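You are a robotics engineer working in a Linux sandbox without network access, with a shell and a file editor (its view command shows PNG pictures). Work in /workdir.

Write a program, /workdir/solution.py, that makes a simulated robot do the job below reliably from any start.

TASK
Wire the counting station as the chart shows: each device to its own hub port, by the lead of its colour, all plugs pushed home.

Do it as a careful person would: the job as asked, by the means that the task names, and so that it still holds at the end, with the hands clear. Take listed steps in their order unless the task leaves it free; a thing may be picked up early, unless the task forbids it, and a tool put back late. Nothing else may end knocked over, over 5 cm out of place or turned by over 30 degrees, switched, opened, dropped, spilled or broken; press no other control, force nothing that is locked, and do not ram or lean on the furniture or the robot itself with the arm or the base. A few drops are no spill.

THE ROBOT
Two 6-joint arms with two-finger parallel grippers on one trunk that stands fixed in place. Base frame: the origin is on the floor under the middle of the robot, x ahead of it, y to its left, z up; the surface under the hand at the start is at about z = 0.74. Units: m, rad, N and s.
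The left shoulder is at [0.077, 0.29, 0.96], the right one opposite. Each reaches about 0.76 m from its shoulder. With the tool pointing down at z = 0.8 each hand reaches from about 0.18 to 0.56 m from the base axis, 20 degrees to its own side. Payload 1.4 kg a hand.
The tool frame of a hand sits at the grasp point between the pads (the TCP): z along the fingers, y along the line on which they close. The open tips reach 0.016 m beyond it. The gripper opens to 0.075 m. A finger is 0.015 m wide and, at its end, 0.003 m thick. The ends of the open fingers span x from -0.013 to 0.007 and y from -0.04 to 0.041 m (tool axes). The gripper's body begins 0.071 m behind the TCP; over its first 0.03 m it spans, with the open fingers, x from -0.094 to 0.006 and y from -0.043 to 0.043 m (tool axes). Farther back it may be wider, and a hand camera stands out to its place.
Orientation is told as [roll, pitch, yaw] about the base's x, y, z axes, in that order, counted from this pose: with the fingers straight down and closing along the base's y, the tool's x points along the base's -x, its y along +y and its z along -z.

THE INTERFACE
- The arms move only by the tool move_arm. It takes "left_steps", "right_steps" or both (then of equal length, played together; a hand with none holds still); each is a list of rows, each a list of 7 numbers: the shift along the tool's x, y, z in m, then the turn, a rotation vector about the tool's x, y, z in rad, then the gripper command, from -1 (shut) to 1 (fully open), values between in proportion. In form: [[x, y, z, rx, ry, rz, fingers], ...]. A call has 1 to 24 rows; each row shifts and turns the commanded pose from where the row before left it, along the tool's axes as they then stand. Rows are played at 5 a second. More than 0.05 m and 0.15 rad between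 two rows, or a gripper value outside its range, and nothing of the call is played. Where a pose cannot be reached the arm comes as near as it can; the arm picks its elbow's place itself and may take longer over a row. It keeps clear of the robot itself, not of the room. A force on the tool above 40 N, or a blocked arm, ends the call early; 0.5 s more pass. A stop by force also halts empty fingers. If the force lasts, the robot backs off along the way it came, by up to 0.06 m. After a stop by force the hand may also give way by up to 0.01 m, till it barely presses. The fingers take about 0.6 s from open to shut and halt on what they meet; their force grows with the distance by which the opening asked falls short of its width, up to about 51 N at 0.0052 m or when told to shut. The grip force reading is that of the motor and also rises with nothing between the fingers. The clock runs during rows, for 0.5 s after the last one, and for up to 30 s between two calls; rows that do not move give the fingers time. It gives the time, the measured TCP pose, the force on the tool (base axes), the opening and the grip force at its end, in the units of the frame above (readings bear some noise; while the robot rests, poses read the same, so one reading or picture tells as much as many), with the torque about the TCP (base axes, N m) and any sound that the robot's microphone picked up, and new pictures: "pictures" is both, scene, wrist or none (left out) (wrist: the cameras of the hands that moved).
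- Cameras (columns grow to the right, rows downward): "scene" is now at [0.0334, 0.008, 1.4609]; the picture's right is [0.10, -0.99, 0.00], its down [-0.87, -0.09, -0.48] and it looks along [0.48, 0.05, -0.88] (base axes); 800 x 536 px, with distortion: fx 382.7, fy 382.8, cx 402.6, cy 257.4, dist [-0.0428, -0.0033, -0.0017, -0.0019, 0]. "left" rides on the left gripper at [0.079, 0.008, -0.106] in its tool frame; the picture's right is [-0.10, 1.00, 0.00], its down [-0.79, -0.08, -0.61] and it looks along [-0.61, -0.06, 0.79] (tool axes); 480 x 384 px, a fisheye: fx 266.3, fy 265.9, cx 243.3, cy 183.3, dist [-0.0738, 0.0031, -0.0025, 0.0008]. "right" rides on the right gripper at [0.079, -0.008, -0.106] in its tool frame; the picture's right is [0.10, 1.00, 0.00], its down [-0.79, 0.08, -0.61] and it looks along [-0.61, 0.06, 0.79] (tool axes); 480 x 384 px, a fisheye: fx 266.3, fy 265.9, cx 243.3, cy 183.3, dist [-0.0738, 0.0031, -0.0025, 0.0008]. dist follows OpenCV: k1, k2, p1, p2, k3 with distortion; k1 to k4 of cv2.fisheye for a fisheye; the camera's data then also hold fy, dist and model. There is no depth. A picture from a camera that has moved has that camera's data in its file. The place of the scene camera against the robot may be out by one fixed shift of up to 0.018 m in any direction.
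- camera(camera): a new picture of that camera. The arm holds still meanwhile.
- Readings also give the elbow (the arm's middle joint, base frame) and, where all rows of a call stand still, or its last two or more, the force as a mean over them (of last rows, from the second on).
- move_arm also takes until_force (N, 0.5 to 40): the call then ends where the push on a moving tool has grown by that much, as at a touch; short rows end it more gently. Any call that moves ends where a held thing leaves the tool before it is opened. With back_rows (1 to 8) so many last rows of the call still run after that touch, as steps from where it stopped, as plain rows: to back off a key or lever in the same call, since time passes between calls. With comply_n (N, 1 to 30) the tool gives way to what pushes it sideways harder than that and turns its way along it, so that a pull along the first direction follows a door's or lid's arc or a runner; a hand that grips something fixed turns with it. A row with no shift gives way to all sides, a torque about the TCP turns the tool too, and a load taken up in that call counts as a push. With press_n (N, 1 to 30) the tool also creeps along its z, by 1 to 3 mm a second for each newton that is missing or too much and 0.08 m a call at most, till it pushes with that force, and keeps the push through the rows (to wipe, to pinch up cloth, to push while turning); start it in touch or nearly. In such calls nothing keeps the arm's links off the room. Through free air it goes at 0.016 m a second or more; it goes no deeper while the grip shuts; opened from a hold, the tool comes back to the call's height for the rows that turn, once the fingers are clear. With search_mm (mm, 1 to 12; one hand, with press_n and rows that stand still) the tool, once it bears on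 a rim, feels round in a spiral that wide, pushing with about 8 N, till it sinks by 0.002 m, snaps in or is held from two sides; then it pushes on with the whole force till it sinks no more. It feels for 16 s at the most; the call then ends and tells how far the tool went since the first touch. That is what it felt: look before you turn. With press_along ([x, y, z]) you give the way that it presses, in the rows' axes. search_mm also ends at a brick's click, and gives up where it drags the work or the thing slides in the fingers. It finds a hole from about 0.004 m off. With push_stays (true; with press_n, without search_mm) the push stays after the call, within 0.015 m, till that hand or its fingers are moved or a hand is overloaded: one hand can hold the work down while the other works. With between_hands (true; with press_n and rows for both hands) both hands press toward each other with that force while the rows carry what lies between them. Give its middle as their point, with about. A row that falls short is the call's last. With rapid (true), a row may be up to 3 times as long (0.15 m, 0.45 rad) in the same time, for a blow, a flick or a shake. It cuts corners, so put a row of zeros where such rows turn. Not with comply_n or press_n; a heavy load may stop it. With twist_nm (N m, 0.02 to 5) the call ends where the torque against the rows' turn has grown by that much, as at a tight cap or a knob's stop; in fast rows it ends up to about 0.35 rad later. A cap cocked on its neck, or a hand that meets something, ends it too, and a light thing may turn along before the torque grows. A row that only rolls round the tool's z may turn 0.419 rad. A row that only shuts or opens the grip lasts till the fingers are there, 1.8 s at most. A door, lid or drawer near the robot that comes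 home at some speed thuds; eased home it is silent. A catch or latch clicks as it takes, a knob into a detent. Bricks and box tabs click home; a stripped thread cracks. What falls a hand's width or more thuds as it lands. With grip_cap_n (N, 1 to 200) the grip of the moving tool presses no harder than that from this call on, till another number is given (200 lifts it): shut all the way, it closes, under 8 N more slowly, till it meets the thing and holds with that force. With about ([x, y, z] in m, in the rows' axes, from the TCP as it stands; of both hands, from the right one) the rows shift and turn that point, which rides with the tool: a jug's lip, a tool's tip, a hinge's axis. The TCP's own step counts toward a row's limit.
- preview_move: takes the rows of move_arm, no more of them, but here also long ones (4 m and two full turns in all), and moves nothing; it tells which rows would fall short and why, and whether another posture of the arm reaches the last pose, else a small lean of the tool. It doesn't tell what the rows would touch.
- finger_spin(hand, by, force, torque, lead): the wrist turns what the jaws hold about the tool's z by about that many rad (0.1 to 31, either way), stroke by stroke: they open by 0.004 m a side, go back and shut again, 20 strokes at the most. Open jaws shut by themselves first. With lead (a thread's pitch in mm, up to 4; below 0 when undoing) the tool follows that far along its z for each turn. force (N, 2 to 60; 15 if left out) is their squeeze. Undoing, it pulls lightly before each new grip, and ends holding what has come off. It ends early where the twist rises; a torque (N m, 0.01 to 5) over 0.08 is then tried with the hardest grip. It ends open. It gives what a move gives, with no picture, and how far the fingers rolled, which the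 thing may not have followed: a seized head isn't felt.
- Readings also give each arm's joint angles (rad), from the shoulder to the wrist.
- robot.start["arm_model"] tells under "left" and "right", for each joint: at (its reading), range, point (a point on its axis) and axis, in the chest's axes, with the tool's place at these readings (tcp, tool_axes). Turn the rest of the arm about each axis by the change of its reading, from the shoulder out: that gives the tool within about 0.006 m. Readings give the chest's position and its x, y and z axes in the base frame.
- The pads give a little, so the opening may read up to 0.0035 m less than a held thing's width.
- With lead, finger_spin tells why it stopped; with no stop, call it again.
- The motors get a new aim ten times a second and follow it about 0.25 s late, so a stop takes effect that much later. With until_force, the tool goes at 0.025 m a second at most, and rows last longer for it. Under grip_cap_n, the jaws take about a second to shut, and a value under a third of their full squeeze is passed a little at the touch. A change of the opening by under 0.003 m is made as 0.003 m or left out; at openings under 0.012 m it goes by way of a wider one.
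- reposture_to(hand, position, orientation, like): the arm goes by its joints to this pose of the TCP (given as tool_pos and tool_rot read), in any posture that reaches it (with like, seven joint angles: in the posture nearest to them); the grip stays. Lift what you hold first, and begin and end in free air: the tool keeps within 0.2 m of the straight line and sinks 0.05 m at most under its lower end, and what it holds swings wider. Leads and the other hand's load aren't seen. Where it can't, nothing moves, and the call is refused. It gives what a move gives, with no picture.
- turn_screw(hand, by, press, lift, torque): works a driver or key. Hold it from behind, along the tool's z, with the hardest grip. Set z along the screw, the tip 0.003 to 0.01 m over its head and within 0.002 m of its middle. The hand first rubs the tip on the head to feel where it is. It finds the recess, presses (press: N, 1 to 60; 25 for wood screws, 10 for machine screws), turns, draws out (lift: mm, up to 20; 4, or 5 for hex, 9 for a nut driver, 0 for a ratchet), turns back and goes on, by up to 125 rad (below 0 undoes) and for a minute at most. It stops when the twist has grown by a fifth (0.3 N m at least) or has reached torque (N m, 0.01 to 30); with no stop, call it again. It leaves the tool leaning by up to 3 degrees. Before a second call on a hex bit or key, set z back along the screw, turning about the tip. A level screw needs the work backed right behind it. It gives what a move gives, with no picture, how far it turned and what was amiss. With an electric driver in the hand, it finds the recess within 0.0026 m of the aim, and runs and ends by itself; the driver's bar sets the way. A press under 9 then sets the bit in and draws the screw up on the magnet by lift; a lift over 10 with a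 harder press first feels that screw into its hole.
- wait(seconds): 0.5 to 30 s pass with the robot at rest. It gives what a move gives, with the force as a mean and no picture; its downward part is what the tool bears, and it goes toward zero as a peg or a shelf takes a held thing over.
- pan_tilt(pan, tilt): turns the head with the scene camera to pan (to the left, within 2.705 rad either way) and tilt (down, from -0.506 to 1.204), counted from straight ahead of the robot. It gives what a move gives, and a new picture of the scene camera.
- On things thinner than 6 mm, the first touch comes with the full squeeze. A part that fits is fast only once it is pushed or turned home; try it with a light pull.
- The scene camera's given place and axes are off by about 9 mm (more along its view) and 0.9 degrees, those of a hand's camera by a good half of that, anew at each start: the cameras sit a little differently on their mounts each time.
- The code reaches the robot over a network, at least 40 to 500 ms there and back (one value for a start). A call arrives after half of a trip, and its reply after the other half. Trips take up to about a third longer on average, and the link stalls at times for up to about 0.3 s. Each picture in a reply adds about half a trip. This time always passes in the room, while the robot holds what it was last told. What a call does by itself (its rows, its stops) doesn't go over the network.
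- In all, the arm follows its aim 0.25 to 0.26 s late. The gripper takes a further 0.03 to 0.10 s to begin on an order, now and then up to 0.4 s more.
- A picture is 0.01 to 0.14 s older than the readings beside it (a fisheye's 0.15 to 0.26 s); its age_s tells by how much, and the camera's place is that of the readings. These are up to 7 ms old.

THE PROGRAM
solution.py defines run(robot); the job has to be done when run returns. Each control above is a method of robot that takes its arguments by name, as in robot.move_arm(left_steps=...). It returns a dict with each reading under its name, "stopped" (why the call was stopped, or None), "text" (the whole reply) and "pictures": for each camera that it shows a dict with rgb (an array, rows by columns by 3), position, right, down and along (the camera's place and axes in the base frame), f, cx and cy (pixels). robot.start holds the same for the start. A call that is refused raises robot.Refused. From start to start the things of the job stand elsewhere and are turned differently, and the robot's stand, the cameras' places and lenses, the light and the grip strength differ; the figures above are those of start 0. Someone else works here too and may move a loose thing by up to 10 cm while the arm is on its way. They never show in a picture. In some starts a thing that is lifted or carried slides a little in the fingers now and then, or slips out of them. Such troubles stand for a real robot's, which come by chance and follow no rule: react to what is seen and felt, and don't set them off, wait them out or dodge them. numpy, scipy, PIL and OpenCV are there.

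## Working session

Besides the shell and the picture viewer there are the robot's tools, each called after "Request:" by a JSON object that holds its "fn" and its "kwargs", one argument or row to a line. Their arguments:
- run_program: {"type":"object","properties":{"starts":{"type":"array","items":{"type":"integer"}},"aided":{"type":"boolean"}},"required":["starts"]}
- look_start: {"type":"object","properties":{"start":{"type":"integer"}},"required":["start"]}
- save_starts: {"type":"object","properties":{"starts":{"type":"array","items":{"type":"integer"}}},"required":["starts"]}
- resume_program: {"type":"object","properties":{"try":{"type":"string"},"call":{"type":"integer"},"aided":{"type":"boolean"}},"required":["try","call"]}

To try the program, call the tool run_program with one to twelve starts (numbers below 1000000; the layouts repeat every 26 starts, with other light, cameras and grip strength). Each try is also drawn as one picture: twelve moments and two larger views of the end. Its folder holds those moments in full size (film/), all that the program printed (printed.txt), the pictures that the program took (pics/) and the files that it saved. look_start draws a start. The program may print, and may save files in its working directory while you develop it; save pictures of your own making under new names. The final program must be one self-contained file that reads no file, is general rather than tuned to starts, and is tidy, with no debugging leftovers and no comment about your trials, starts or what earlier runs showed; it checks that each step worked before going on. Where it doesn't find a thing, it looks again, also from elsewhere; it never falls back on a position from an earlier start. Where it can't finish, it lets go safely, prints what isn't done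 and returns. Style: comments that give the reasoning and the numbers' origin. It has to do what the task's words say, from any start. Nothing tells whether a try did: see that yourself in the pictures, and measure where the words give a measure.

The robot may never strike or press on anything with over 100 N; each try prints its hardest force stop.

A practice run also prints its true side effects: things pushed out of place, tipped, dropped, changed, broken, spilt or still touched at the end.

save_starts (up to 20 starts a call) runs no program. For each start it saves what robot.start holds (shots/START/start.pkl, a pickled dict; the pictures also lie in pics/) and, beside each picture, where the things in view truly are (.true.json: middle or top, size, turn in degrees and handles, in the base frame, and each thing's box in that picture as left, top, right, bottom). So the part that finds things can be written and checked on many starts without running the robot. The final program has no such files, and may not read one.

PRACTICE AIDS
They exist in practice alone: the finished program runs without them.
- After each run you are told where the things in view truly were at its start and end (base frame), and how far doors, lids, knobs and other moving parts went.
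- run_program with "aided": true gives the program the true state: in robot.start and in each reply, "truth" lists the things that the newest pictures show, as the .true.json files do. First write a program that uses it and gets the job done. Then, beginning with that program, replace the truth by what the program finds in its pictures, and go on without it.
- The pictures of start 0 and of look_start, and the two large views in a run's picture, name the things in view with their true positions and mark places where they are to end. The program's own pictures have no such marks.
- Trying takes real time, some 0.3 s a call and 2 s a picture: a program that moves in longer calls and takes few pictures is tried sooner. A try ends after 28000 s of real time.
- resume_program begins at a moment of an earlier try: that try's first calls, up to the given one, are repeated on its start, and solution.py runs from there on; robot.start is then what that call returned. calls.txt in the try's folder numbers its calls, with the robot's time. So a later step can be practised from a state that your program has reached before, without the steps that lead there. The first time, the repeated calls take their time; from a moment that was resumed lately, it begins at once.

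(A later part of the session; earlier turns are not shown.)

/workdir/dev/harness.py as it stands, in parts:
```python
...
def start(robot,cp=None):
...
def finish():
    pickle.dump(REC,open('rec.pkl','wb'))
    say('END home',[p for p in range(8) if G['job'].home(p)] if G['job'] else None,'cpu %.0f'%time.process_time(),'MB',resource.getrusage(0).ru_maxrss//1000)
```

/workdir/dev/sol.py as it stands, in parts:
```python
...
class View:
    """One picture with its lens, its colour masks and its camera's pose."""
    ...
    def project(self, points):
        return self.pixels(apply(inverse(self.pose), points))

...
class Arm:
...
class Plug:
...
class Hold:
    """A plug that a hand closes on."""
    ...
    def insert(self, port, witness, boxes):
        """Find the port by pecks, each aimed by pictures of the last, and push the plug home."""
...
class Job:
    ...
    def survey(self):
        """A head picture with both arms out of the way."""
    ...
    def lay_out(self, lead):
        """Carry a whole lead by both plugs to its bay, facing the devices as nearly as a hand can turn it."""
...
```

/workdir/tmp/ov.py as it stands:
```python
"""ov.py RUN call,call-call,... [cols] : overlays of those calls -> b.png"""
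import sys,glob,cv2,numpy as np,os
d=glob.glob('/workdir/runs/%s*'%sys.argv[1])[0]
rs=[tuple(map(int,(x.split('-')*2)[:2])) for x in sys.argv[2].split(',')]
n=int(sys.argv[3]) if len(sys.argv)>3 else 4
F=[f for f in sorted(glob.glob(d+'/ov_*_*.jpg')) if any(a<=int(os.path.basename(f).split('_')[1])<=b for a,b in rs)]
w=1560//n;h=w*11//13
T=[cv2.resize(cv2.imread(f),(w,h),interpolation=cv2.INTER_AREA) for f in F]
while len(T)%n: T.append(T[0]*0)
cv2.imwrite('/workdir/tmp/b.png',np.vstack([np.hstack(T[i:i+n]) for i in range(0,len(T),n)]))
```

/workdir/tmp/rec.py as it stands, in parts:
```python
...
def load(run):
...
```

View /workdir/tmp/a.png

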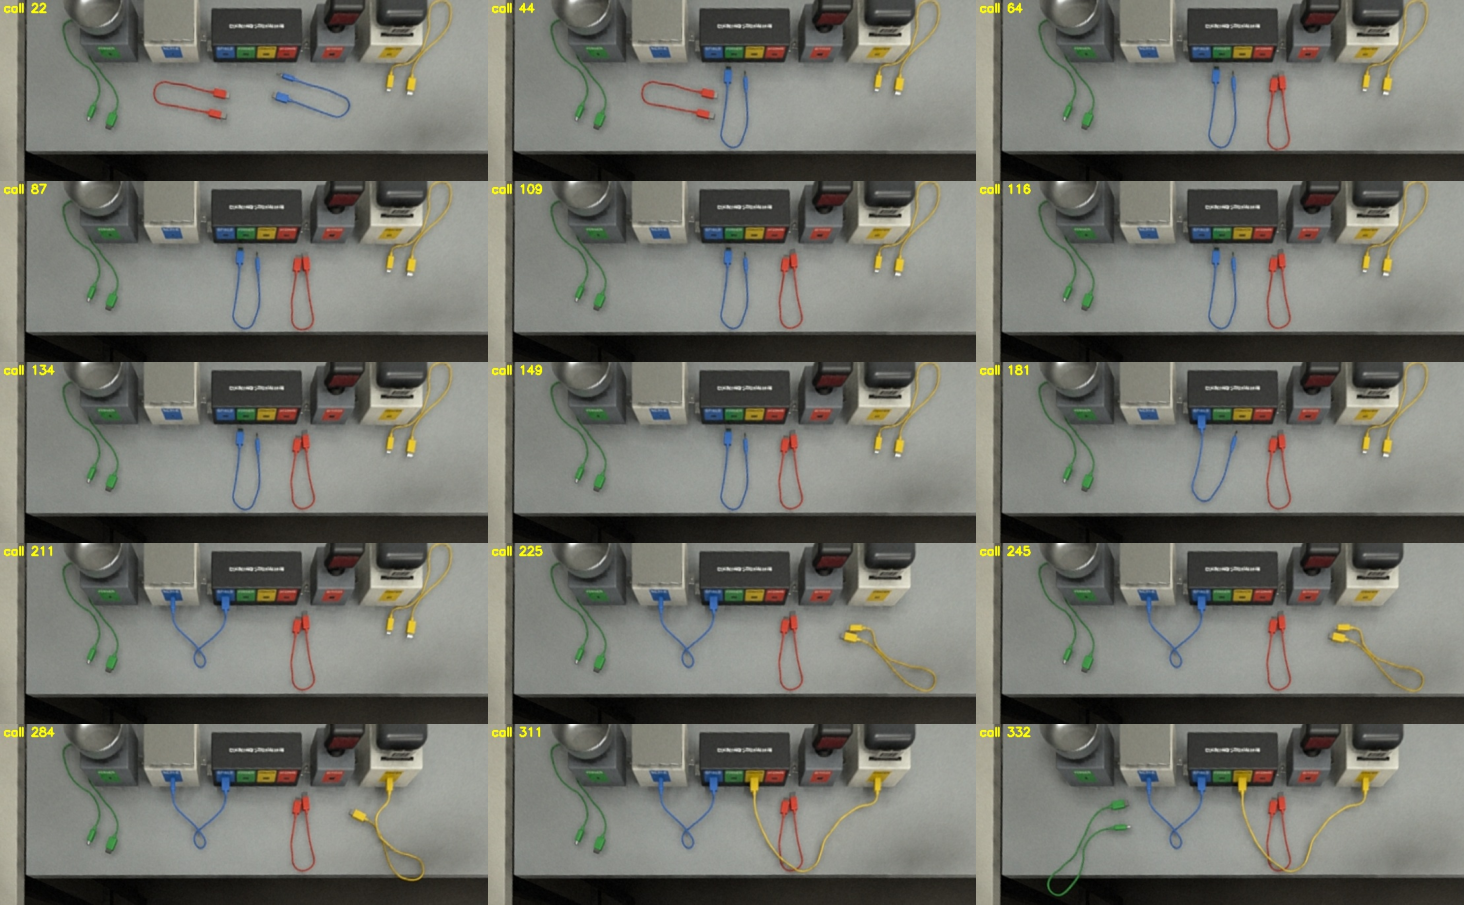

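```bash
cd /workdir; grep -v ' tip ' runs/026_start6/log.txt | cut -c1-170 | head -150
```

```text
  22     0 SURVEY home []
  23     0 SURVEY home []
  23     0   sees radi blue flat( -82, -60,  72) s508 f0.83 m0.90 blue jack( -36, -74,  71) s339 f0.84 m0.89
  24    56   hover blue flat( -82, -60,  72) s0 f0.00 m0.95 tilt 0 off [ 0.3  0.5 -0.2] marks 266
  24    56   hover blue jack( -36, -76,  72) s0 f0.00 m0.97 tilt 1 off [-0.  -1.2 -0. ] marks 266
  24    56   pair blue pair( -61, -67,  72) s0 f0.00 m0.95 w 61.4 gap 34.8 True
  28    68   took right pitch -0.6 blue pair( -61, -67,  71) s0 f0.00 m0.95 w 26.2 held [-11.7   0.   22.8] [179.5 -34.1 180. ] end in plug [-17.6   0.   -3.8]
  28    68   carry right pair [-56.9  12.   29. ] [  0.  -34.4   0. ] (0.1,)
  44    96 SURVEY home []
  44    96   sees radi red flat( -73,  81,-103) s478 f0.77 m0.96 red square(-120,  92,-103) s424 f0.71 m0.97
  45   102   hover red flat( -72,  82,-103) s0 f0.00 m0.93 tilt 0 off [0.6 1.  0.4] marks 179
  45   102   hover red square(-119,  92,-104) s0 f0.00 m0.91 tilt -0 off [0.2 0.3 0.1] marks 179
  45   102   pair red pair( -95,  87,-103) s0 f0.00 m0.91 w 64.2 gap 31.9 True
  49   115   took left pitch -0.6 red pair( -96,  86,-103) s0 f0.00 m0.91 w 31.2 held [-12.2   0.   23.1] [-179.9  -34.2 -180. ] end in plug [-18.3  -0.   -3.8]
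  49   115   carry left pair [ -56.9 -100.    29. ] [  0.  -34.4  -0. ] (0.1,)
  64   143 SURVEY home []
  64   143   sees radi blue flat( -34,  35,  -4) s519 f0.90 m0.95 blue jack( -49,  -5,   5) s299 f0.83 m0.92
  65   143 SURVEY home []
  65   143   sees radi red flat( -48,-114,   6) s482 f0.90 m0.70 red square^-90( -46,-102, 112) s321 f0.81 m0.40
  66   151   hover red flat( -44,-113,   5) s0 f0.00 m0.65 tilt -8 off [ 4.3  0.8 -3.1] marks 347
  67   155   hover red flat( -42,-113,   5) s0 f0.00 m0.67 tilt -8 off [ 1.5  0.2 -0.7] marks 340
red lead: the fingers do not come down beside the plug
  87   185 SURVEY home []
  87   185   sees radi red flat( -44,-108, -72) s438 f0.89 m0.48 None
  88   191   hover red flat^5( -46,-107, -73) s0 f0.00 m0.55 tilt 23 off [-1.8  1.5  6.9] marks 208
  89   197   sees fish red flat( -50, -94,  -7) s537 f0.96 m0.84 red square( -44,-108, -81) s387 f0.84 m0.42
  90   201   hover red flat( -53, -94,  -8) s0 f0.00 m0.85 tilt 2 off [-2.9  0.3  0.9] marks 303
red lead: the fingers do not come down beside the plug
 109   229 SURVEY home []
 109   229   sees radi red flat( -57, -94, 147) s336 f0.75 m0.43 red square( -40,-107, -54) s413 f0.91 m0.44
 109   229   detour left pitch -0.6 rev True lean 0 -> [-130.9  -54.2   17. ] [  0.  -34.4 -81.3]
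 110   239   hover red flat( -52, -93, 171) s0 f0.00 m0.52 tilt -2 off [4.9 1.  1.1] marks 266
 113   250   sees fish None None
red lead: the plug is not where it was seen
 116   255 SURVEY home []
 116   255   sees radi red flat( -41,-110, -30) s434 f0.94 m0.43 red square( -52, -94, -15) s216 f0.52 m0.45
 117   262   hover red square( -57, -92,  -8) s0 f0.00 m0.64 tilt 10 off [-5.   2.   2.2] marks 297
 129   282   took right pitch -0.7 red square^5( -64, -93,  -3) s0 f0.00 m0.71 w 15.8 held [-12.5   0.   18.2] [-175.  -40. -180.] end in plug [-14.8  -0.8  -9.5]
red lead: the fingers hold 15.8 mm, which is not the plug's width
 134   290 SURVEY home []
 134   290   sees radi red flat( -41,-109, -31) s428 f0.92 m0.44 None
 135   296   sees fish None None
 136   300   sees fish None None
 139   308   sees fish None None
 142   316   sees fish None None
 145   323   sees fish None None
 146   326   sees fish None None
red lead: the plug is not in sight
 149   329 SURVEY home []
 149   329   sees radi red flat( -56, -93, 148) s317 f0.70 m0.47 red square( -39,-107, -49) s411 f0.91 m0.43
 150   336   hover red square^11( -41,-107, -58) s0 f0.00 m0.49 tilt 21 off [-1.7 -0.1  3.5] marks 216
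 151   341   sees fish red flat( -49, -94,  -8) s521 f0.95 m0.81 None
red lead: the plug is not where it was seen
 154   347 SURVEY home []
 154   347   sees radi blue flat( -34,  35,  -4) s514 f0.90 m0.93 blue jack( -49,  -5,   3) s302 f0.83 m0.92
 155   353   hover blue flat( -35,  35,  -4) s0 f0.00 m0.94 tilt 0 off [-0.9 -0.1 -0.4] marks 333
 160   363   took left pitch -0.7 blue flat( -35,  35,  -4) s0 f0.00 m0.93 w 15.8 held [-12.7   0.   25.6] [180. -42. 180.] end in plug [-19.6   0.   -4.7]
 160   363   carry left flat [-53.5  66.   44.5] [  0. -42.   0.] (0.048, False)
 172   387    ! move_arm None snap []
 178   399   inspect 2 x 0.0 m0.94 marks 364
 181   404 SURVEY home [2]
 181   404   sees radi blue jack( -43,  -5, -15) s297 f0.81 m0.97
 182   410   hover blue jack( -44,  -5, -16) s0 f0.00 m0.96 tilt 1 off [-1.1  0.4 -0.1] marks 302
 187   420   took left pitch -0.7 blue jack( -42,  -5, -16) s0 f0.00 m0.85 w 8.8 held [-12.4   0.   25.5] [180.  -41.3 180. ] end in plug [-19.3   0.   -4.3]
 187   420   carry left jack [-58.1 180.6  45. ] [  0.  -41.3   0. ] (0.085, True)
 201   455    ! move_arm None snap []
 208   470   inspect 1 x 0.0 m0.94 marks 290
 211   475 SURVEY home [1, 2]
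 211   475   sees radi yellow flat( -53,-353, 172) s432 f0.69 m0.92 yellow slim( -44,-306, 172) s357 f0.76 m0.84
 212   480   hover yellow flat( -53,-353, 172) s0 f0.00 m0.96 tilt -0 off [-0.1 -0.8  0.5] marks 150
 212   480   hover yellow slim( -45,-306, 171) s0 f0.00 m0.98 tilt -1 off [-1.6 -0.1  0.1] marks 150
 212   480   pair yellow pair( -49,-331, 171) s0 f0.00 m0.96 w 62.7 gap 33.0 True
 216   492   took right pitch -0.3 yellow pair( -50,-331, 172) s0 f0.00 m0.95 w 16.6 held [18.4  0.  14.1] [-168.5   17.3   -0. ] end in plug [-13.4   0.4   2.2]
 216   492   carry right pair [ -77.4 -233.7   36.9] [  12.   -16.8 -106.2] (0.2,)
 225   512 SURVEY home [1, 2]
 225   512   sees radi yellow flat( -63,-244, 147) s418 f0.88 m0.48 yellow slim( -75,-242,  78) s368 f0.83 m0.58
 226   519   hover yellow slim( -74,-243,  81) s0 f0.00 m0.75 tilt 26 off [ 1.  -0.7  7.9] marks 145
yellow lead: the fingers do not come down beside the plug
 245   551 SURVEY home [1, 2]
 245   551   sees radi yellow flat( -74,-241,  76) s473 f0.81 m0.72 yellow slim( -58,-244, -25) s318 f0.85 m0.42
 246   557   hover yellow slim^-12( -62,-242, -20) s0 f0.00 m0.63 tilt 31 off [-4.   2.   9.2] marks 125
yellow lead: the plug is not between the fingers
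 254   571 SURVEY home [1, 2]
 254   571   sees radi yellow flat( -74,-242,  75) s477 f0.82 m0.72 yellow slim^90( -52,-255,  85) s298 f0.73 m0.80
 254   571   detour right pitch -0.6 rev False lean 0 -> [-127.  -252.1   14.6] [ 51.3 -23.2  40. ]
 255   579   hover yellow slim( -52,-257,  90) s0 f0.00 m0.93 tilt 1 off [-0.4 -1.9 -0.9] marks 101
 256   582   hover yellow slim^-4( -52,-256,  89) s0 f0.00 m0.92 tilt -1 off [ 0.2  1.1 -1.1] marks 90
 262   593   took right pitch -0.6 yellow slim( -52,-258,  89) s0 f0.00 m0.92 w 11.8 held [-11.9   0.   24.9] [180.  -36.3 180. ] end in plug [-18.9   0.   -2.8]
 262   593   carry right slim [ -49.4 -290.4   47.1] [  0.  -36.3   0. ] (0.048, False)
 274   625    ! move_arm None snap []
 281   640   inspect 7 x -0.1 m0.94 marks 241
 284   643 SURVEY home [1, 2, 7]
 284   643   sees radi yellow flat( -67,-234,  63) s464 f0.73 m0.92
 285   649   hover yellow flat( -69,-236,  63) s0 f0.00 m0.72 tilt -1 off [-1.8 -2.   0.2] marks 191
 290   660   took right pitch -0.7 yellow flat( -70,-237,  63) s0 f0.00 m0.86 w 15.8 held [-10.4   0.   25.2] [180. -42. 180.] end in plug [-17.6   0.   -3.5]
 290   660   carry right flat [-51.6 -22.   45.8] [  0. -42.   0.] (0.048, False)
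 302   687    ! move_arm None snap []
 308   699   inspect 4 x -0.3 m0.85 marks 346
 311   704 SURVEY home [1, 2, 4, 7]
 311   704   sees radi green flat(-131, 326, 157) s519 f0.81 m0.82 green barrel(-113, 371, 156) s343 f0.77 m0.76
 312   710   hover green flat(-132, 326, 160) s0 f0.00 m0.88 tilt 2 off [-1.3  0.2  0.6] marks 240
 312   710   hover green barrel(-114, 371, 158) s0 f0.00 m0.94 tilt 3 off [-1.9  0.   1.1] marks 240
 312   710   pair green pair(-124, 347, 159) s0 f0.00 m0.88 w 62.2 gap 34.3 True
 316   722   took left pitch 0 green pair(-125, 347, 159) s0 f0.00 m0.87 w 27.4 held [19.3  0.  12.1] [180.    0.3   0. ] end in plug [-14.3   0.   -3.8]
 316   722   carry left pair [-75.3 266.1  29. ] [  0.    0.  102.7] (0.2,)
 332   754 SURVEY home [1, 2, 4, 7]
 332   754   sees radi green flat( -44, 257, -77) s488 f0.79 m0.84 green barrel( -95, 252, -84) s325 f0.75 m0.82
 333   760   hover green barrel( -96, 253, -85) s0 f0.00 m0.90 tilt -2 off [-0.5  0.3  0.5] marks 165
 338   769   took left pitch -0.75 green barrel( -96, 252, -86) s0 f0.00 m0.93 w 9.9 held [-12.1   0.   27.8] [180.  -50.4 180. ] end in plug [-20.    0.   -5.7]
 338   769   carry left barrel [-56.1 317.2  42.4] [  0.  -50.4   0. ] (0.048, False)
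 352   807    ! move_arm None snap []
 358   820   inspect 0 x -1.6 m0.94 marks 213
 361   824 SURVEY home [0, 1, 2, 4, 7]
 361   824   sees radi green flat( -41, 257, -89) s476 f0.79 m0.80
 361   824   detour left pitch -0.6 rev False lean 0.25 -> [-77.9 262.2  20.4] [ 17.2 -33.2 -73.6]
 362   831   hover green flat( -40, 259, -89) s0 f0.00 m0.82 tilt 2 off [0.5 2.6 1.4] marks 101
 367   840   took left pitch -0.6 green flat( -40, 258, -89) s0 f0.00 m0.60 w 16.3 held [-10.    0.   26.4] [180.  -43.4 180. ] end in plug [-18.    0.   -2.7]
 367   840   carry left flat [-77.9 262.2  35.4] [ 17.2 -33.2 -73.6] (0.048, False)
 375   853 SURVEY home [0, 1, 2, 4, 7]
 375   853   sees radi green flat( -64, 257,-100) s478 f0.76 m0.91
 375   853   detour left pitch 0 rev False lean 0 -> [-70. 255.  17.] [  0.    0.  -63.7]
 376   860   hover green flat( -64, 257,-100) s0 f0.00 m0.85 tilt 2 off [-0.   0.1  0.2] marks 80
 381   870   took left pitch 0 green flat( -63, 257,-100) s0 f0.00 m0.57 w 16.0 held [-13.8   0.   11.8] [180.   -1.1 180. ] end in plug [-18.7   0.   -4.6]
 381   870   carry left flat [-70. 255.  32.] [  0.    0.  -63.7] (0.048, False)
 389   883 SURVEY home [0, 1, 2, 4, 7]
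 389   883   sees radi green flat( -69, 255,-100) s458 f0.74 m0.88
 390   890   hover green flat( -68, 257,-102) s0 f0.00 m0.85 tilt 1 off [0.6 2.  1.6] marks 94
 395   899   took left pitch -0.5 green flat( -68, 256,-102) s0 f0.00 m0.68 w 15.8 held [-13.8   0.   21.1] [180.  -32.3 180. ] end in plug [-18.6   0.   -5.7]
 395   899   carry left flat [-49.9  22.   44.5] [  0.  -32.3   0. ] (0.085, True)
green lead: something is in the way at the port
 423   966 SURVEY home [0, 1, 2, 4, 7]
 423   966   sees radi green flat( -36,  18, -36) s473 f0.82 m0.89
 424   973   hover green flat( -36,  18, -34) s0 f0.00 m0.88 tilt 7 off [ 0.2 -0.3  0.8] marks 260
 429   982   took left pitch -0.6 green flat( -36,  18, -35) s0 f0.00 m0.75 w 15.8 held [-13.7   0.   22.2] [180.  -35.6 180. ] end in plug [-18.8   0.   -5.8]
 429   982   carry left flat [-51.1  22.   44.1] [  0.  -35.6   0. ] (0.048, False)
 447  1023    ! move_arm None snap []
 451  1031 END home [0, 1, 2, 4, 7] cpu 76 MB 185
```

```bash
cd /workdir; sed -n 40,66p runs/026_start6/calls.txt | cut -c1-200; ls runs/026_start6/cp*; cat > solution.py <<'E'
import sys; sys.path.insert(0,'/workdir/dev')
from harness import *
import harness
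def run(robot):
    try:
        job=start(robot,'/workdir/runs/026_start6/cp_044.pkl')
        f=Hold.lay
        def lay(h):
            G['verb']=2
            p=Arm.play
            def play(a,rows,picture=False,may_stop=False):
                r=p(a,rows,True,may_stop)
                cv2.imwrite('w_%03d.jpg'%G['calls'],r['pictures'][a.side]['rgb'][::-1,::-1,::-1])
                return r
            Arm.play=play
            f(h)
            Arm.play=p
        Hold.lay=lay
        job.survey()
        job.lay_out(job.leads[0])
        job.survey()
    finally: finish()
E
```

```text
40 89.2 s move_arm
41 90.8 s move_arm
42 94.5 s move_arm
43 95.6 s reposture_to
44 96.0 s camera
45 102.5 s move_arm
46 104.6 s move_arm
47 105.7 s move_arm
48 107.4 s move_arm
49 114.9 s move_arm
50 120.6 s move_arm
51 122.5 s move_arm
52 123.8 s move_arm
53 125.3 s move_arm
54 126.5 s move_arm
55 128.5 s move_arm
56 129.7 s move_arm
57 131.2 s move_arm
58 132.6 s move_arm
59 134.3 s move_arm
60 135.8 s move_arm
61 137.3 s move_arm
62 141.8 s move_arm
63 143.0 s reposture_to
64 143.4 s camera
65 145.1 s camera
66 150.8 s move_arm
runs/026_start6/cp_022.pkl
runs/026_start6/cp_023.pkl
runs/026_start6/cp_044.pkl
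runs/026_start6/cp_064.pkl
runs/026_start6/cp_065.pkl
runs/026_start6/cp_087.pkl
runs/026_start6/cp_109.pkl
runs/026_start6/cp_116.pkl
runs/026_start6/cp_134.pkl
runs/026_start6/cp_149.pkl
runs/026_start6/cp_154.pkl
runs/026_start6/cp_181.pkl
runs/026_start6/cp_211.pkl
runs/026_start6/cp_225.pkl
runs/026_start6/cp_245.pkl
runs/026_start6/cp_254.pkl
runs/026_start6/cp_284.pkl
runs/026_start6/cp_311.pkl
runs/026_start6/cp_332.pkl
runs/026_start6/cp_361.pkl
runs/026_start6/cp_375.pkl
runs/026_start6/cp_389.pkl
runs/026_start6/cp_423.pkl
```

Request:
{"fn": "resume_program", "kwargs": {
  "try": "026_start6",
  "call": 44
}}

```text
start 6: the program ran to its end; ended at 149 s after 23 calls; force stops 0; side effects: none; picture: runs/027_start6/film.png
truly, at the start (base frame, m): green lead middle [0.46, 0.335, 0.742]; green flat plug middle [0.329, 0.284, 0.745], turned 68.0 degrees; green barrel plug middle [0.347, 0.329, 0.745], turned 68.0 degrees; blue lead middle [0.374, -0.195, 0.742]; blue flat plug middle [0.379, -0.1, 0.745], turned -18.0 degrees; blue jack plug middle [0.426, -0.112, 0.745], turned -18.0 degrees; red lead middle [0.385, 0.132, 0.742]; red flat plug middle [0.388, 0.04, 0.745], turned 167.0 degrees; red square plug middle [0.341, 0.049, 0.746], turned 167.0 degrees; yellow lead middle [0.516, -0.432, 0.742]; yellow flat plug middle [0.409, -0.393, 0.745], turned 82.0 degrees; yellow slim plug middle [0.417, -0.346, 0.744], turned 82.0 degrees
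truly, at the end (base frame, m): green lead middle [0.46, 0.335, 0.742]; green flat plug middle [0.329, 0.284, 0.745], turned 68.0 degrees; green barrel plug middle [0.347, 0.329, 0.745], turned 68.0 degrees; blue lead middle [0.328, -0.019, 0.742]; blue flat plug middle [0.427, -0.005, 0.745], turned -94.0 degrees; blue jack plug middle [0.414, -0.045, 0.745], turned -86.0 degrees; red lead middle [0.326, -0.148, 0.742]; red flat plug middle [0.411, -0.135, 0.745], turned -96.0 degrees; red square plug middle [0.419, -0.156, 0.746], turned -83.0 degrees; yellow lead middle [0.516, -0.432, 0.742]; yellow flat plug middle [0.409, -0.393, 0.745], turned 82.0 degrees; yellow slim plug middle [0.417, -0.346, 0.744], turned 82.0 degrees; blank block middle [0.378, -0.641, 0.75], turned -13.0 degrees; figure five block middle [0.436, -0.641, 0.752], turned -84.0 degrees; letter f block middle [0.376, -0.699, 0.752], turned -78.0 degrees; letter r block middle [0.439, -0.694, 0.752], turned -76.0 degrees
```

```bash
cd /workdir; cat runs/027_start6/log.txt | cut -c1-170; python3 - <<'E'
import cv2,glob,numpy as np
F=sorted(glob.glob('/workdir/runs/027_start6/w_*.jpg'))
T=[]
for f in F:
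    im=cv2.imread(f);im=cv2.resize(im[60:260,130:350],None,fx=1.7,fy=1.7,interpolation=cv2.INTER_CUBIC);cv2.putText(im,f[-7:-4],(5,18),0,0.6,(0,255,255),2);T.append(im)
while len(T)%4:T.append(T[0]*0)
cv2.imwrite('tmp/a.png',np.vstack([np.hstack(T[i:i+4]) for i in range(0,len(T),4)]))
E
```

```text
  45     0 SURVEY home []
  45     0   sees radi red flat( -73,  81,-103) s480 f0.77 m0.97 red square(-119,  91,-102) s422 f0.70 m0.98
  46   103   hover red flat( -73,  81,-103) s0 f0.00 m0.92 tilt -1 off [ 0.3  0.4 -0.1] marks 180
  46   103   hover red square(-120,  92,-103) s0 f0.00 m0.90 tilt 0 off [-0.3  0.3  0.1] marks 180
  46   103   pair red pair( -96,  86,-103) s0 f0.00 m0.90 w 64.4 gap 32.0 True
  50   115   took left pitch -0.6 red pair( -96,  87,-103) s0 f0.00 m0.93 w 31.2 held [-11.3   0.   21.9] [-179.8  -34.1 -180. ] end in plug [-16.8  -0.   -4.2]
  50   115   carry left pair [ -56.9 -100.    29. ] [  0.  -34.4  -0. ] (0.1,)
  53   124       l [ -59.4 -103.7   17.4] [ -0.2 -34.6  -0. ] lag [-0.9 -2.6  2.9] F [-0.6  0.8  0.2] w 0.0312
  54   126       l [ -59.3 -103.2   17.2] [ -0.3 -34.4   0. ] lag [-0.8 -2.1  2.7] F [ 0.3 -1.3  0.5] w 0.0442
  55   127       l [ -60.  -100.2   28. ] [  0.4 -34.   -0.4] lag [-1.7  1.1 -6.4] F [ 1.5 -1.6  0.2] w 0.0442
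  56   130       l [ -79.9 -103.4   28.6] [  0.3 -34.1  -0.3] lag [ 2.3 -0.4 -4.6] F [ 0.4 -0.6  0.3] w 0.0
  57   131       l [ -84.7 -102.7   33.7] [  0.  -34.6  -0.2] lag [ 0.4  1.2 -3.6] F [ 1.4 -2.7 -1.1] w 0.0
  58   132       l [ -84.  -103.9   34.8] [ -0.2 -34.6   0.1] lag [ 0.8  1.5 -2.2] F [ 0.9 -1.6 -1.1] w 0.0
  59   133       l [ -84.3 -104.1   34.8] [ -0.4 -34.6   0.4] lag [-0.4  1.1 -1.1] F [ 0.5 -0.2 -0.1] w 0.0
  60   135       l [ -83.6 -106.7   24.2] [ -1.2 -35.    0.9] lag [ 0.4 -1.7  5.1] F [-0.2 -0.6  0.5] w 0.0
  61   137       l [ -83.5 -106.1   22.6] [ -1.1 -34.9   0.7] lag [ 0.5 -1.   3.6] F [-0.4 -1.   0. ] w 0.013
  62   139       l [ -60.6 -108.9   24.4] [ -1.3 -35.3   0.6] lag [-1.5 -3.2  5.5] F [-1.4  1.9  1.7] w 0.013
  63   140       l [ -59.5 -108.5   24.6] [ -1.4 -35.4   0.6] lag [-0.4 -2.9  5.7] F [-0.2  0.5  1.3] w 0.0259
  64   142       l [ -61.6 -106.2   47.3] [ -0.2 -34.7  -0.1] lag [-2.7 -0.3 -6.4] F [-1.6  3.   0.8] w 0.0259
  65   147       l [-222.3  516.9  248.5] [  0.1 -17.1   0. ] lag [-2.2 -2.3 -1.5] F [-0.2  0.3 -0.4] w 0.0259
  67   148 SURVEY home []
  67   148 END home [] cpu 3 MB 173
```

View /workdir/tmp/a.png

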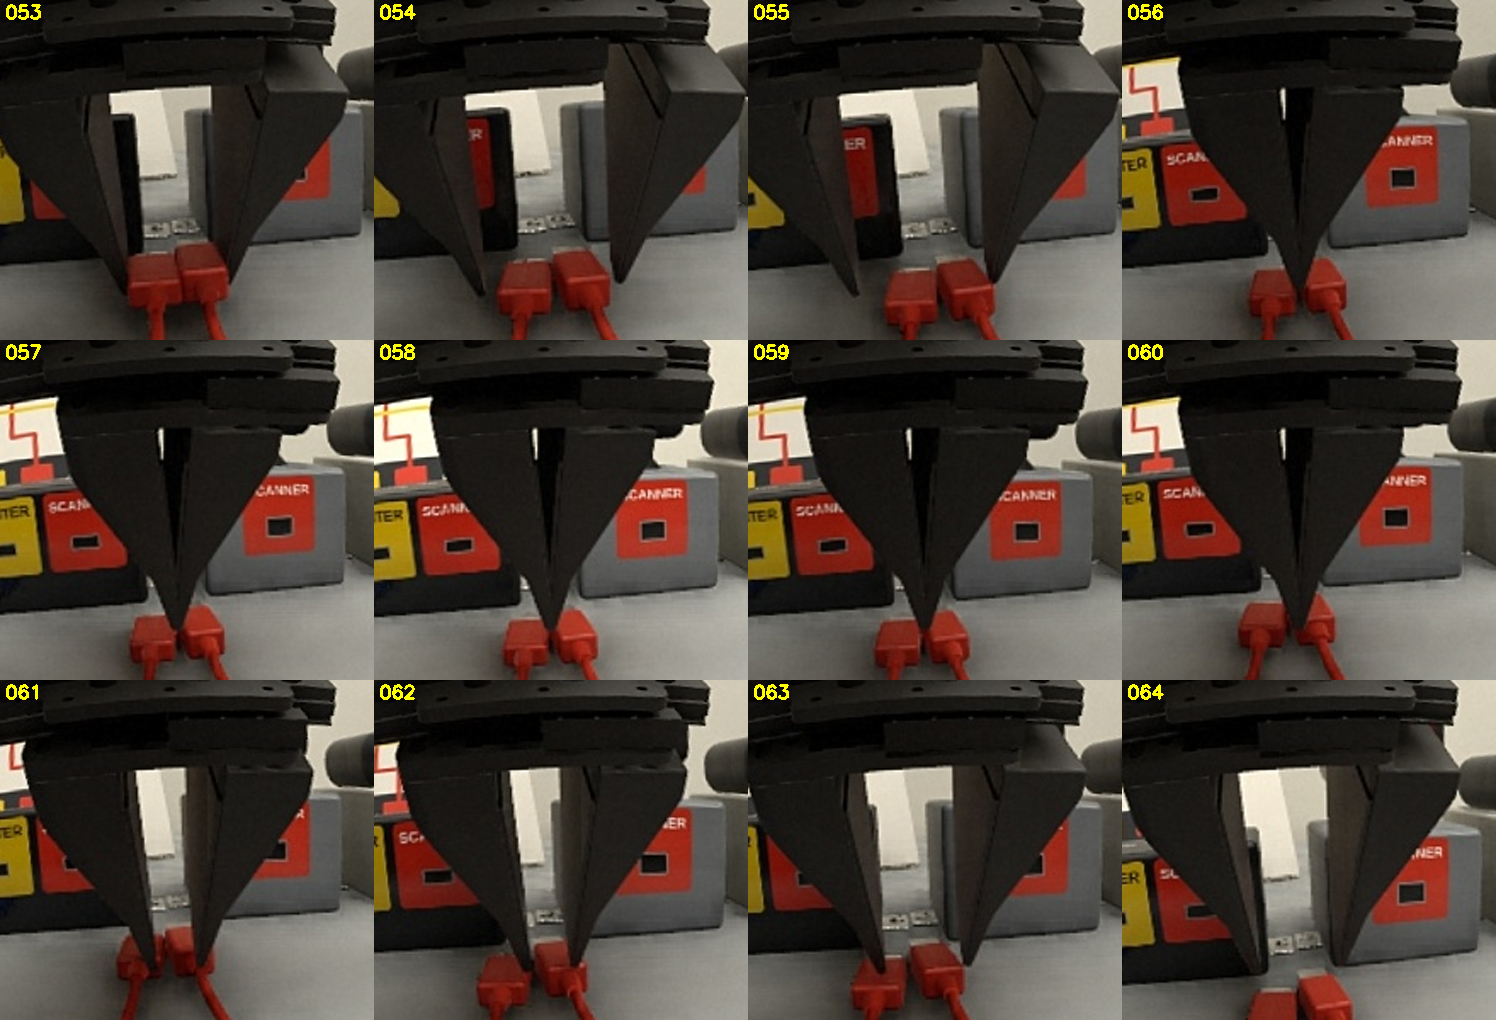

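```bash
cd /workdir; awk '$1>=395' runs/026_start6/log.txt | cut -c1-170; python3 tmp/ov.py 026_start6 396-415,430-447 6
```

```text
red lead: the fingers do not come down beside the plug
red lead: the fingers do not come down beside the plug
red lead: the plug is not where it was seen
red lead: the fingers hold 15.8 mm, which is not the plug's width
red lead: the plug is not in sight
red lead: the plug is not where it was seen
yellow lead: the fingers do not come down beside the plug
yellow lead: the plug is not between the fingers
 395   899   took left pitch -0.5 green flat( -68, 256,-102) s0 f0.00 m0.68 w 15.8 held [-13.8   0.   21.1] [180.  -32.3 180. ] end in plug [-18.6   0.   -5.7]
 395   899   carry left flat [-49.9  22.   44.5] [  0.  -32.3   0. ] (0.085, True)
 400   910     tip flat [-18.4  -0.7   4.2] rpy [-0.4 -4.  -0.1] m0.84 end [-18.3  -4. ] p-28.3 F [-0. -0.  0.] marks 185
 402   914     tip flat [-6.2 -1.3  1.2] rpy [ 0.   0.3 -0.2] m0.80 end [-17.9  -3.9] p-28.8 F [-0.  0.  0.] marks 155
 404   919     tip flat [ 0.3  2.9 -2.9] rpy [ 0.4  0.2 -0.1] m0.60 end [-18.3  -3.9] p-28.5 F [-6.  0. -2.] marks 149
 406   924     tip flat [ 0.5 -1.1 -1.8] rpy [ 0.2  6.2 -0.6] m0.67 end [-18.1  -3.2] p-34.5 F [-6. -1.  0.] marks 153
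 408   930     tip flat [0.8 0.1 4.3] rpy [-0.1 -2.5 -0.2] m0.73 end [-18.2  -3.5] p-31.9 F [-7. -1.  1.] marks 148
 410   936     tip flat [0.8 1.  0.3] rpy [0.2 0.4 0.1] m0.52 end [-18.   -3.3] p-32.3 F [-7.  0.  0.] marks 151
 412   942     tip flat [0.3 0.4 0.4] rpy [ 0.4  0.3 -0.2] m0.56 end [-17.5  -3.4] p-32.4 F [-7. -1.  1.] marks 149
 414   948     tip flat [-4.8  2.9 -2.7] rpy [ 0.5 -3.8  0. ] m0.53 end [-12.3  -3.4] p-28.0 F [-7.  1. -1.] marks 151
green lead: something is in the way at the port
 423   966 SURVEY home [0, 1, 2, 4, 7]
 423   966   sees radi green flat( -36,  18, -36) s473 f0.82 m0.89
 424   973   hover green flat( -36,  18, -34) s0 f0.00 m0.88 tilt 7 off [ 0.2 -0.3  0.8] marks 260
 429   982   took left pitch -0.6 green flat( -36,  18, -35) s0 f0.00 m0.75 w 15.8 held [-13.7   0.   22.2] [180.  -35.6 180. ] end in plug [-18.8   0.   -5.8]
 429   982   carry left flat [-51.1  22.   44.1] [  0.  -35.6   0. ] (0.048, False)
 434   990     tip flat [-20.6   1.9   0.9] rpy [-0.1 -0.7 -0. ] m0.70 end [-14.9  -5.1] p-34.9 F [ 0. -1.  2.] marks 190
 436   993     tip flat [-3.5 -1.8  0.7] rpy [ 0.2  0.9 -0.1] m0.56 end [-16.8  -4.8] p-36.1 F [-1.  1.  0.] marks 146
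 438   998     tip flat [ 1.4  2.6 -1.9] rpy [ 0.3  2.9 -0. ] m0.61 end [-16.6  -4.1] p-39.0 F [-8. -1.  1.] marks 146
 440  1002     tip flat [ 0.6  2.3 -1.8] rpy [-0.5 -0.5 -0.4] m0.67 end [-15.8  -4.4] p-37.8 F [-4.  1.  1.] marks 139
 442  1008     tip flat [ 0.4  3.1 -1.6] rpy [ 0.5 -4.4 -0.3] m0.68 end [-16.5  -5.8] p-32.6 F [-6. -0.  0.] marks 145
 444  1013     tip flat [ 2.7  0.2 -1.9] rpy [ 0.2  4.6 -0.1] m0.83 end [-15.9  -4.6] p-37.2 F [-4. -1.  1.] marks 146
 446  1017     tip flat [ 5.2  0.4 -1.4] rpy [-0.5 -0.5 -0.2] m0.73 end [-16.2  -4.6] p-36.1 F [-3. -1.  1.] marks 146
 447  1023    ! move_arm None snap []
 451  1031 END home [0, 1, 2, 4, 7] cpu 76 MB 185
```

View /workdir/tmp/b.png

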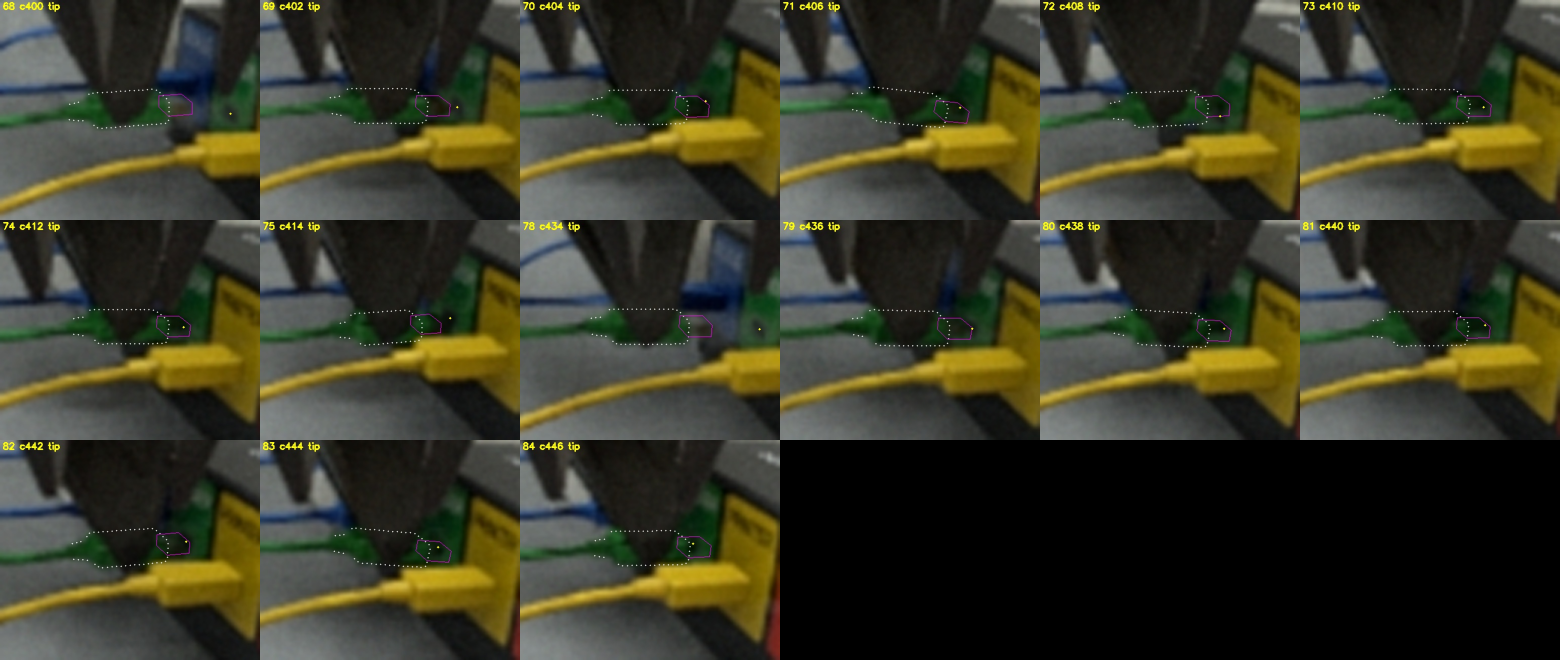

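```bash
cd /workdir; ls runs/026_start6/pics | wc -l; ls runs/026_start6/pics | tail -40 | tr '\n' ' '; python3 - <<'E'
import pickle
R=pickle.load(open('/workdir/runs/026_start6/rec.pkl','rb'))
print(len(R)); print([(r['call'],r['side'][0],'plug' in r) for r in R[-30:]])
E
ls tmp
```

```text
340
458_left.json 458_left.png 459_right.json 459_right.png 468_scene.json 468_scene.png 469_left.json 469_left.png 472_left.json 472_left.png 478_left.json 478_left.png 479_right.json 479_right.png 480_left.json 480_left.png 481_right.json 481_right.png 482_left.json 482_left.png 483_right.json 483_right.png 484_left.json 484_left.png 485_right.json 485_right.png 486_left.json 486_left.png 487_right.json 487_right.png 488_left.json 488_left.png 489_right.json 489_right.png 490_left.json 490_left.png 491_right.json 491_right.png 493_left.json 493_left.png 140
[(401, 'l', False), (402, 'r', True), (403, 'l', False), (404, 'r', True), (405, 'l', False), (406, 'r', True), (407, 'l', False), (408, 'r', True), (409, 'l', False), (410, 'r', True), (411, 'l', False), (412, 'r', True), (413, 'l', False), (414, 'r', True), (424, 'l', False), (427, 'l', False), (433, 'l', False), (434, 'r', True), (435, 'l', False), (436, 'r', True), (437, 'l', False), (438, 'r', True), (439, 'l', False), (440, 'r', True), (441, 'l', False), (442, 'r', True), (443, 'l', False), (444, 'r', True), (445, 'l', False), (446, 'r', True)]
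a.png
b.png
ba.py
blobs.py
boxes.py
brief.py
clear.py
crop.py
crops.py
det.py
dims.py
dims2.py
ed.py
edge.py
edge2.py
edge3.py
exp_insert.py
gfit.py
keep.png
kfit.py
kp.py
lag.py
lag2.py
lag3.py
lag4.py
lag5.py
lay.py
lay2.py
layouts.py
m.png
ortho.py
ov.py
ov_000.jpg
ov_001.jpg
ov_002.jpg
ov_003.jpg
ov_004.jpg
ov_005.jpg
ov_006.jpg
ov_007.jpg
plan.py
plan2.py
plan3.py
prev.py
reach.py
reach2.py
rec.py
sat.py
seat.py
sheet.py
stub.py
t1.py
tint.py
top_000.jpg
tops.py
```

```bash
cd /workdir; cat runs/026_start6/pics/491_right.json; cat > tmp/views.py <<'E'
import sys,glob,json,pickle,cv2,numpy as np
sys.path.insert(0,'/workdir/dev')
from sol import *
def looks(run):
    d='/workdir/runs/'+run
    R=pickle.load(open(d+'/rec.pkl','rb'))
    P=[(f,json.load(open(f))) for f in sorted(glob.glob(d+'/pics/*.json'),key=lambda f:int(f.split('/')[-1].split('_')[0])) if 'scene' not in f and 'true' not in f]
    k=len(P)-1
    for r in R[::-1]:
        j=k
        while j>=0 and not (r['side'] in P[j][0] and np.allclose(P[j][1]['position'],r['lens']['position'],atol=1e-6)): j-=1
        if j>=0: r['file']=P[j][0][:-5]+'.png';k=j-1
    return R
def view(r):
    v=View(dict(r['lens'],rgb=cv2.imread(r['file'])[:,:,::-1]));v.pose=r['pose'];return v
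E
python3 - <<'E'
import sys;sys.path.insert(0,'/workdir/tmp')
from views import *
R=[r for r in looks('026_start6') if 'plug' in r]
T=[]
for r in R[-14::3]+R[0:20:4]:
    v=view(r);p=Plug(*r['plug']);u=v.project(p.middle)
    c=lambda im:cv2.resize(cv2.getRectSubPix(im.astype(np.float32),(70,50),tuple(map(float,u)))[::-1,::-1],None,fx=5.5,fy=5.5,interpolation=cv2.INTER_CUBIC)
    a=c(v.rgb[:,:,::-1]);a=255*(a.clip(0,255)/160).clip(0,1)**0.7
    t=c(v.tints[p.colour]);t=np.dstack([t*110]*3)
    T.append(np.hstack([a,t]).clip(0,255))
cv2.imwrite('/workdir/tmp/a.png',np.vstack([np.hstack(T[i:i+2]) for i in range(0,len(T),2)]))
E
```

```text
{"position": [0.3377, -0.2783, 0.8683], "right": [-0.9407, 0.2974, -0.1632], "down": [-0.1071, 0.1961, 0.9747], "along": [0.3219, 0.9344, -0.1527], "f": 266.3, "cx": 243.3, "cy": 183.3, "fy": 265.9, "dist": [-0.0738, 0.0031, -0.0025, 0.0008], "model": "fisheye", "age_s": 0.191}[ WARN:0@0.986] global loadsave.cpp:1063 imwrite_ Unsupported depth image for selected encoder is fallbacked to CV_8U.
```

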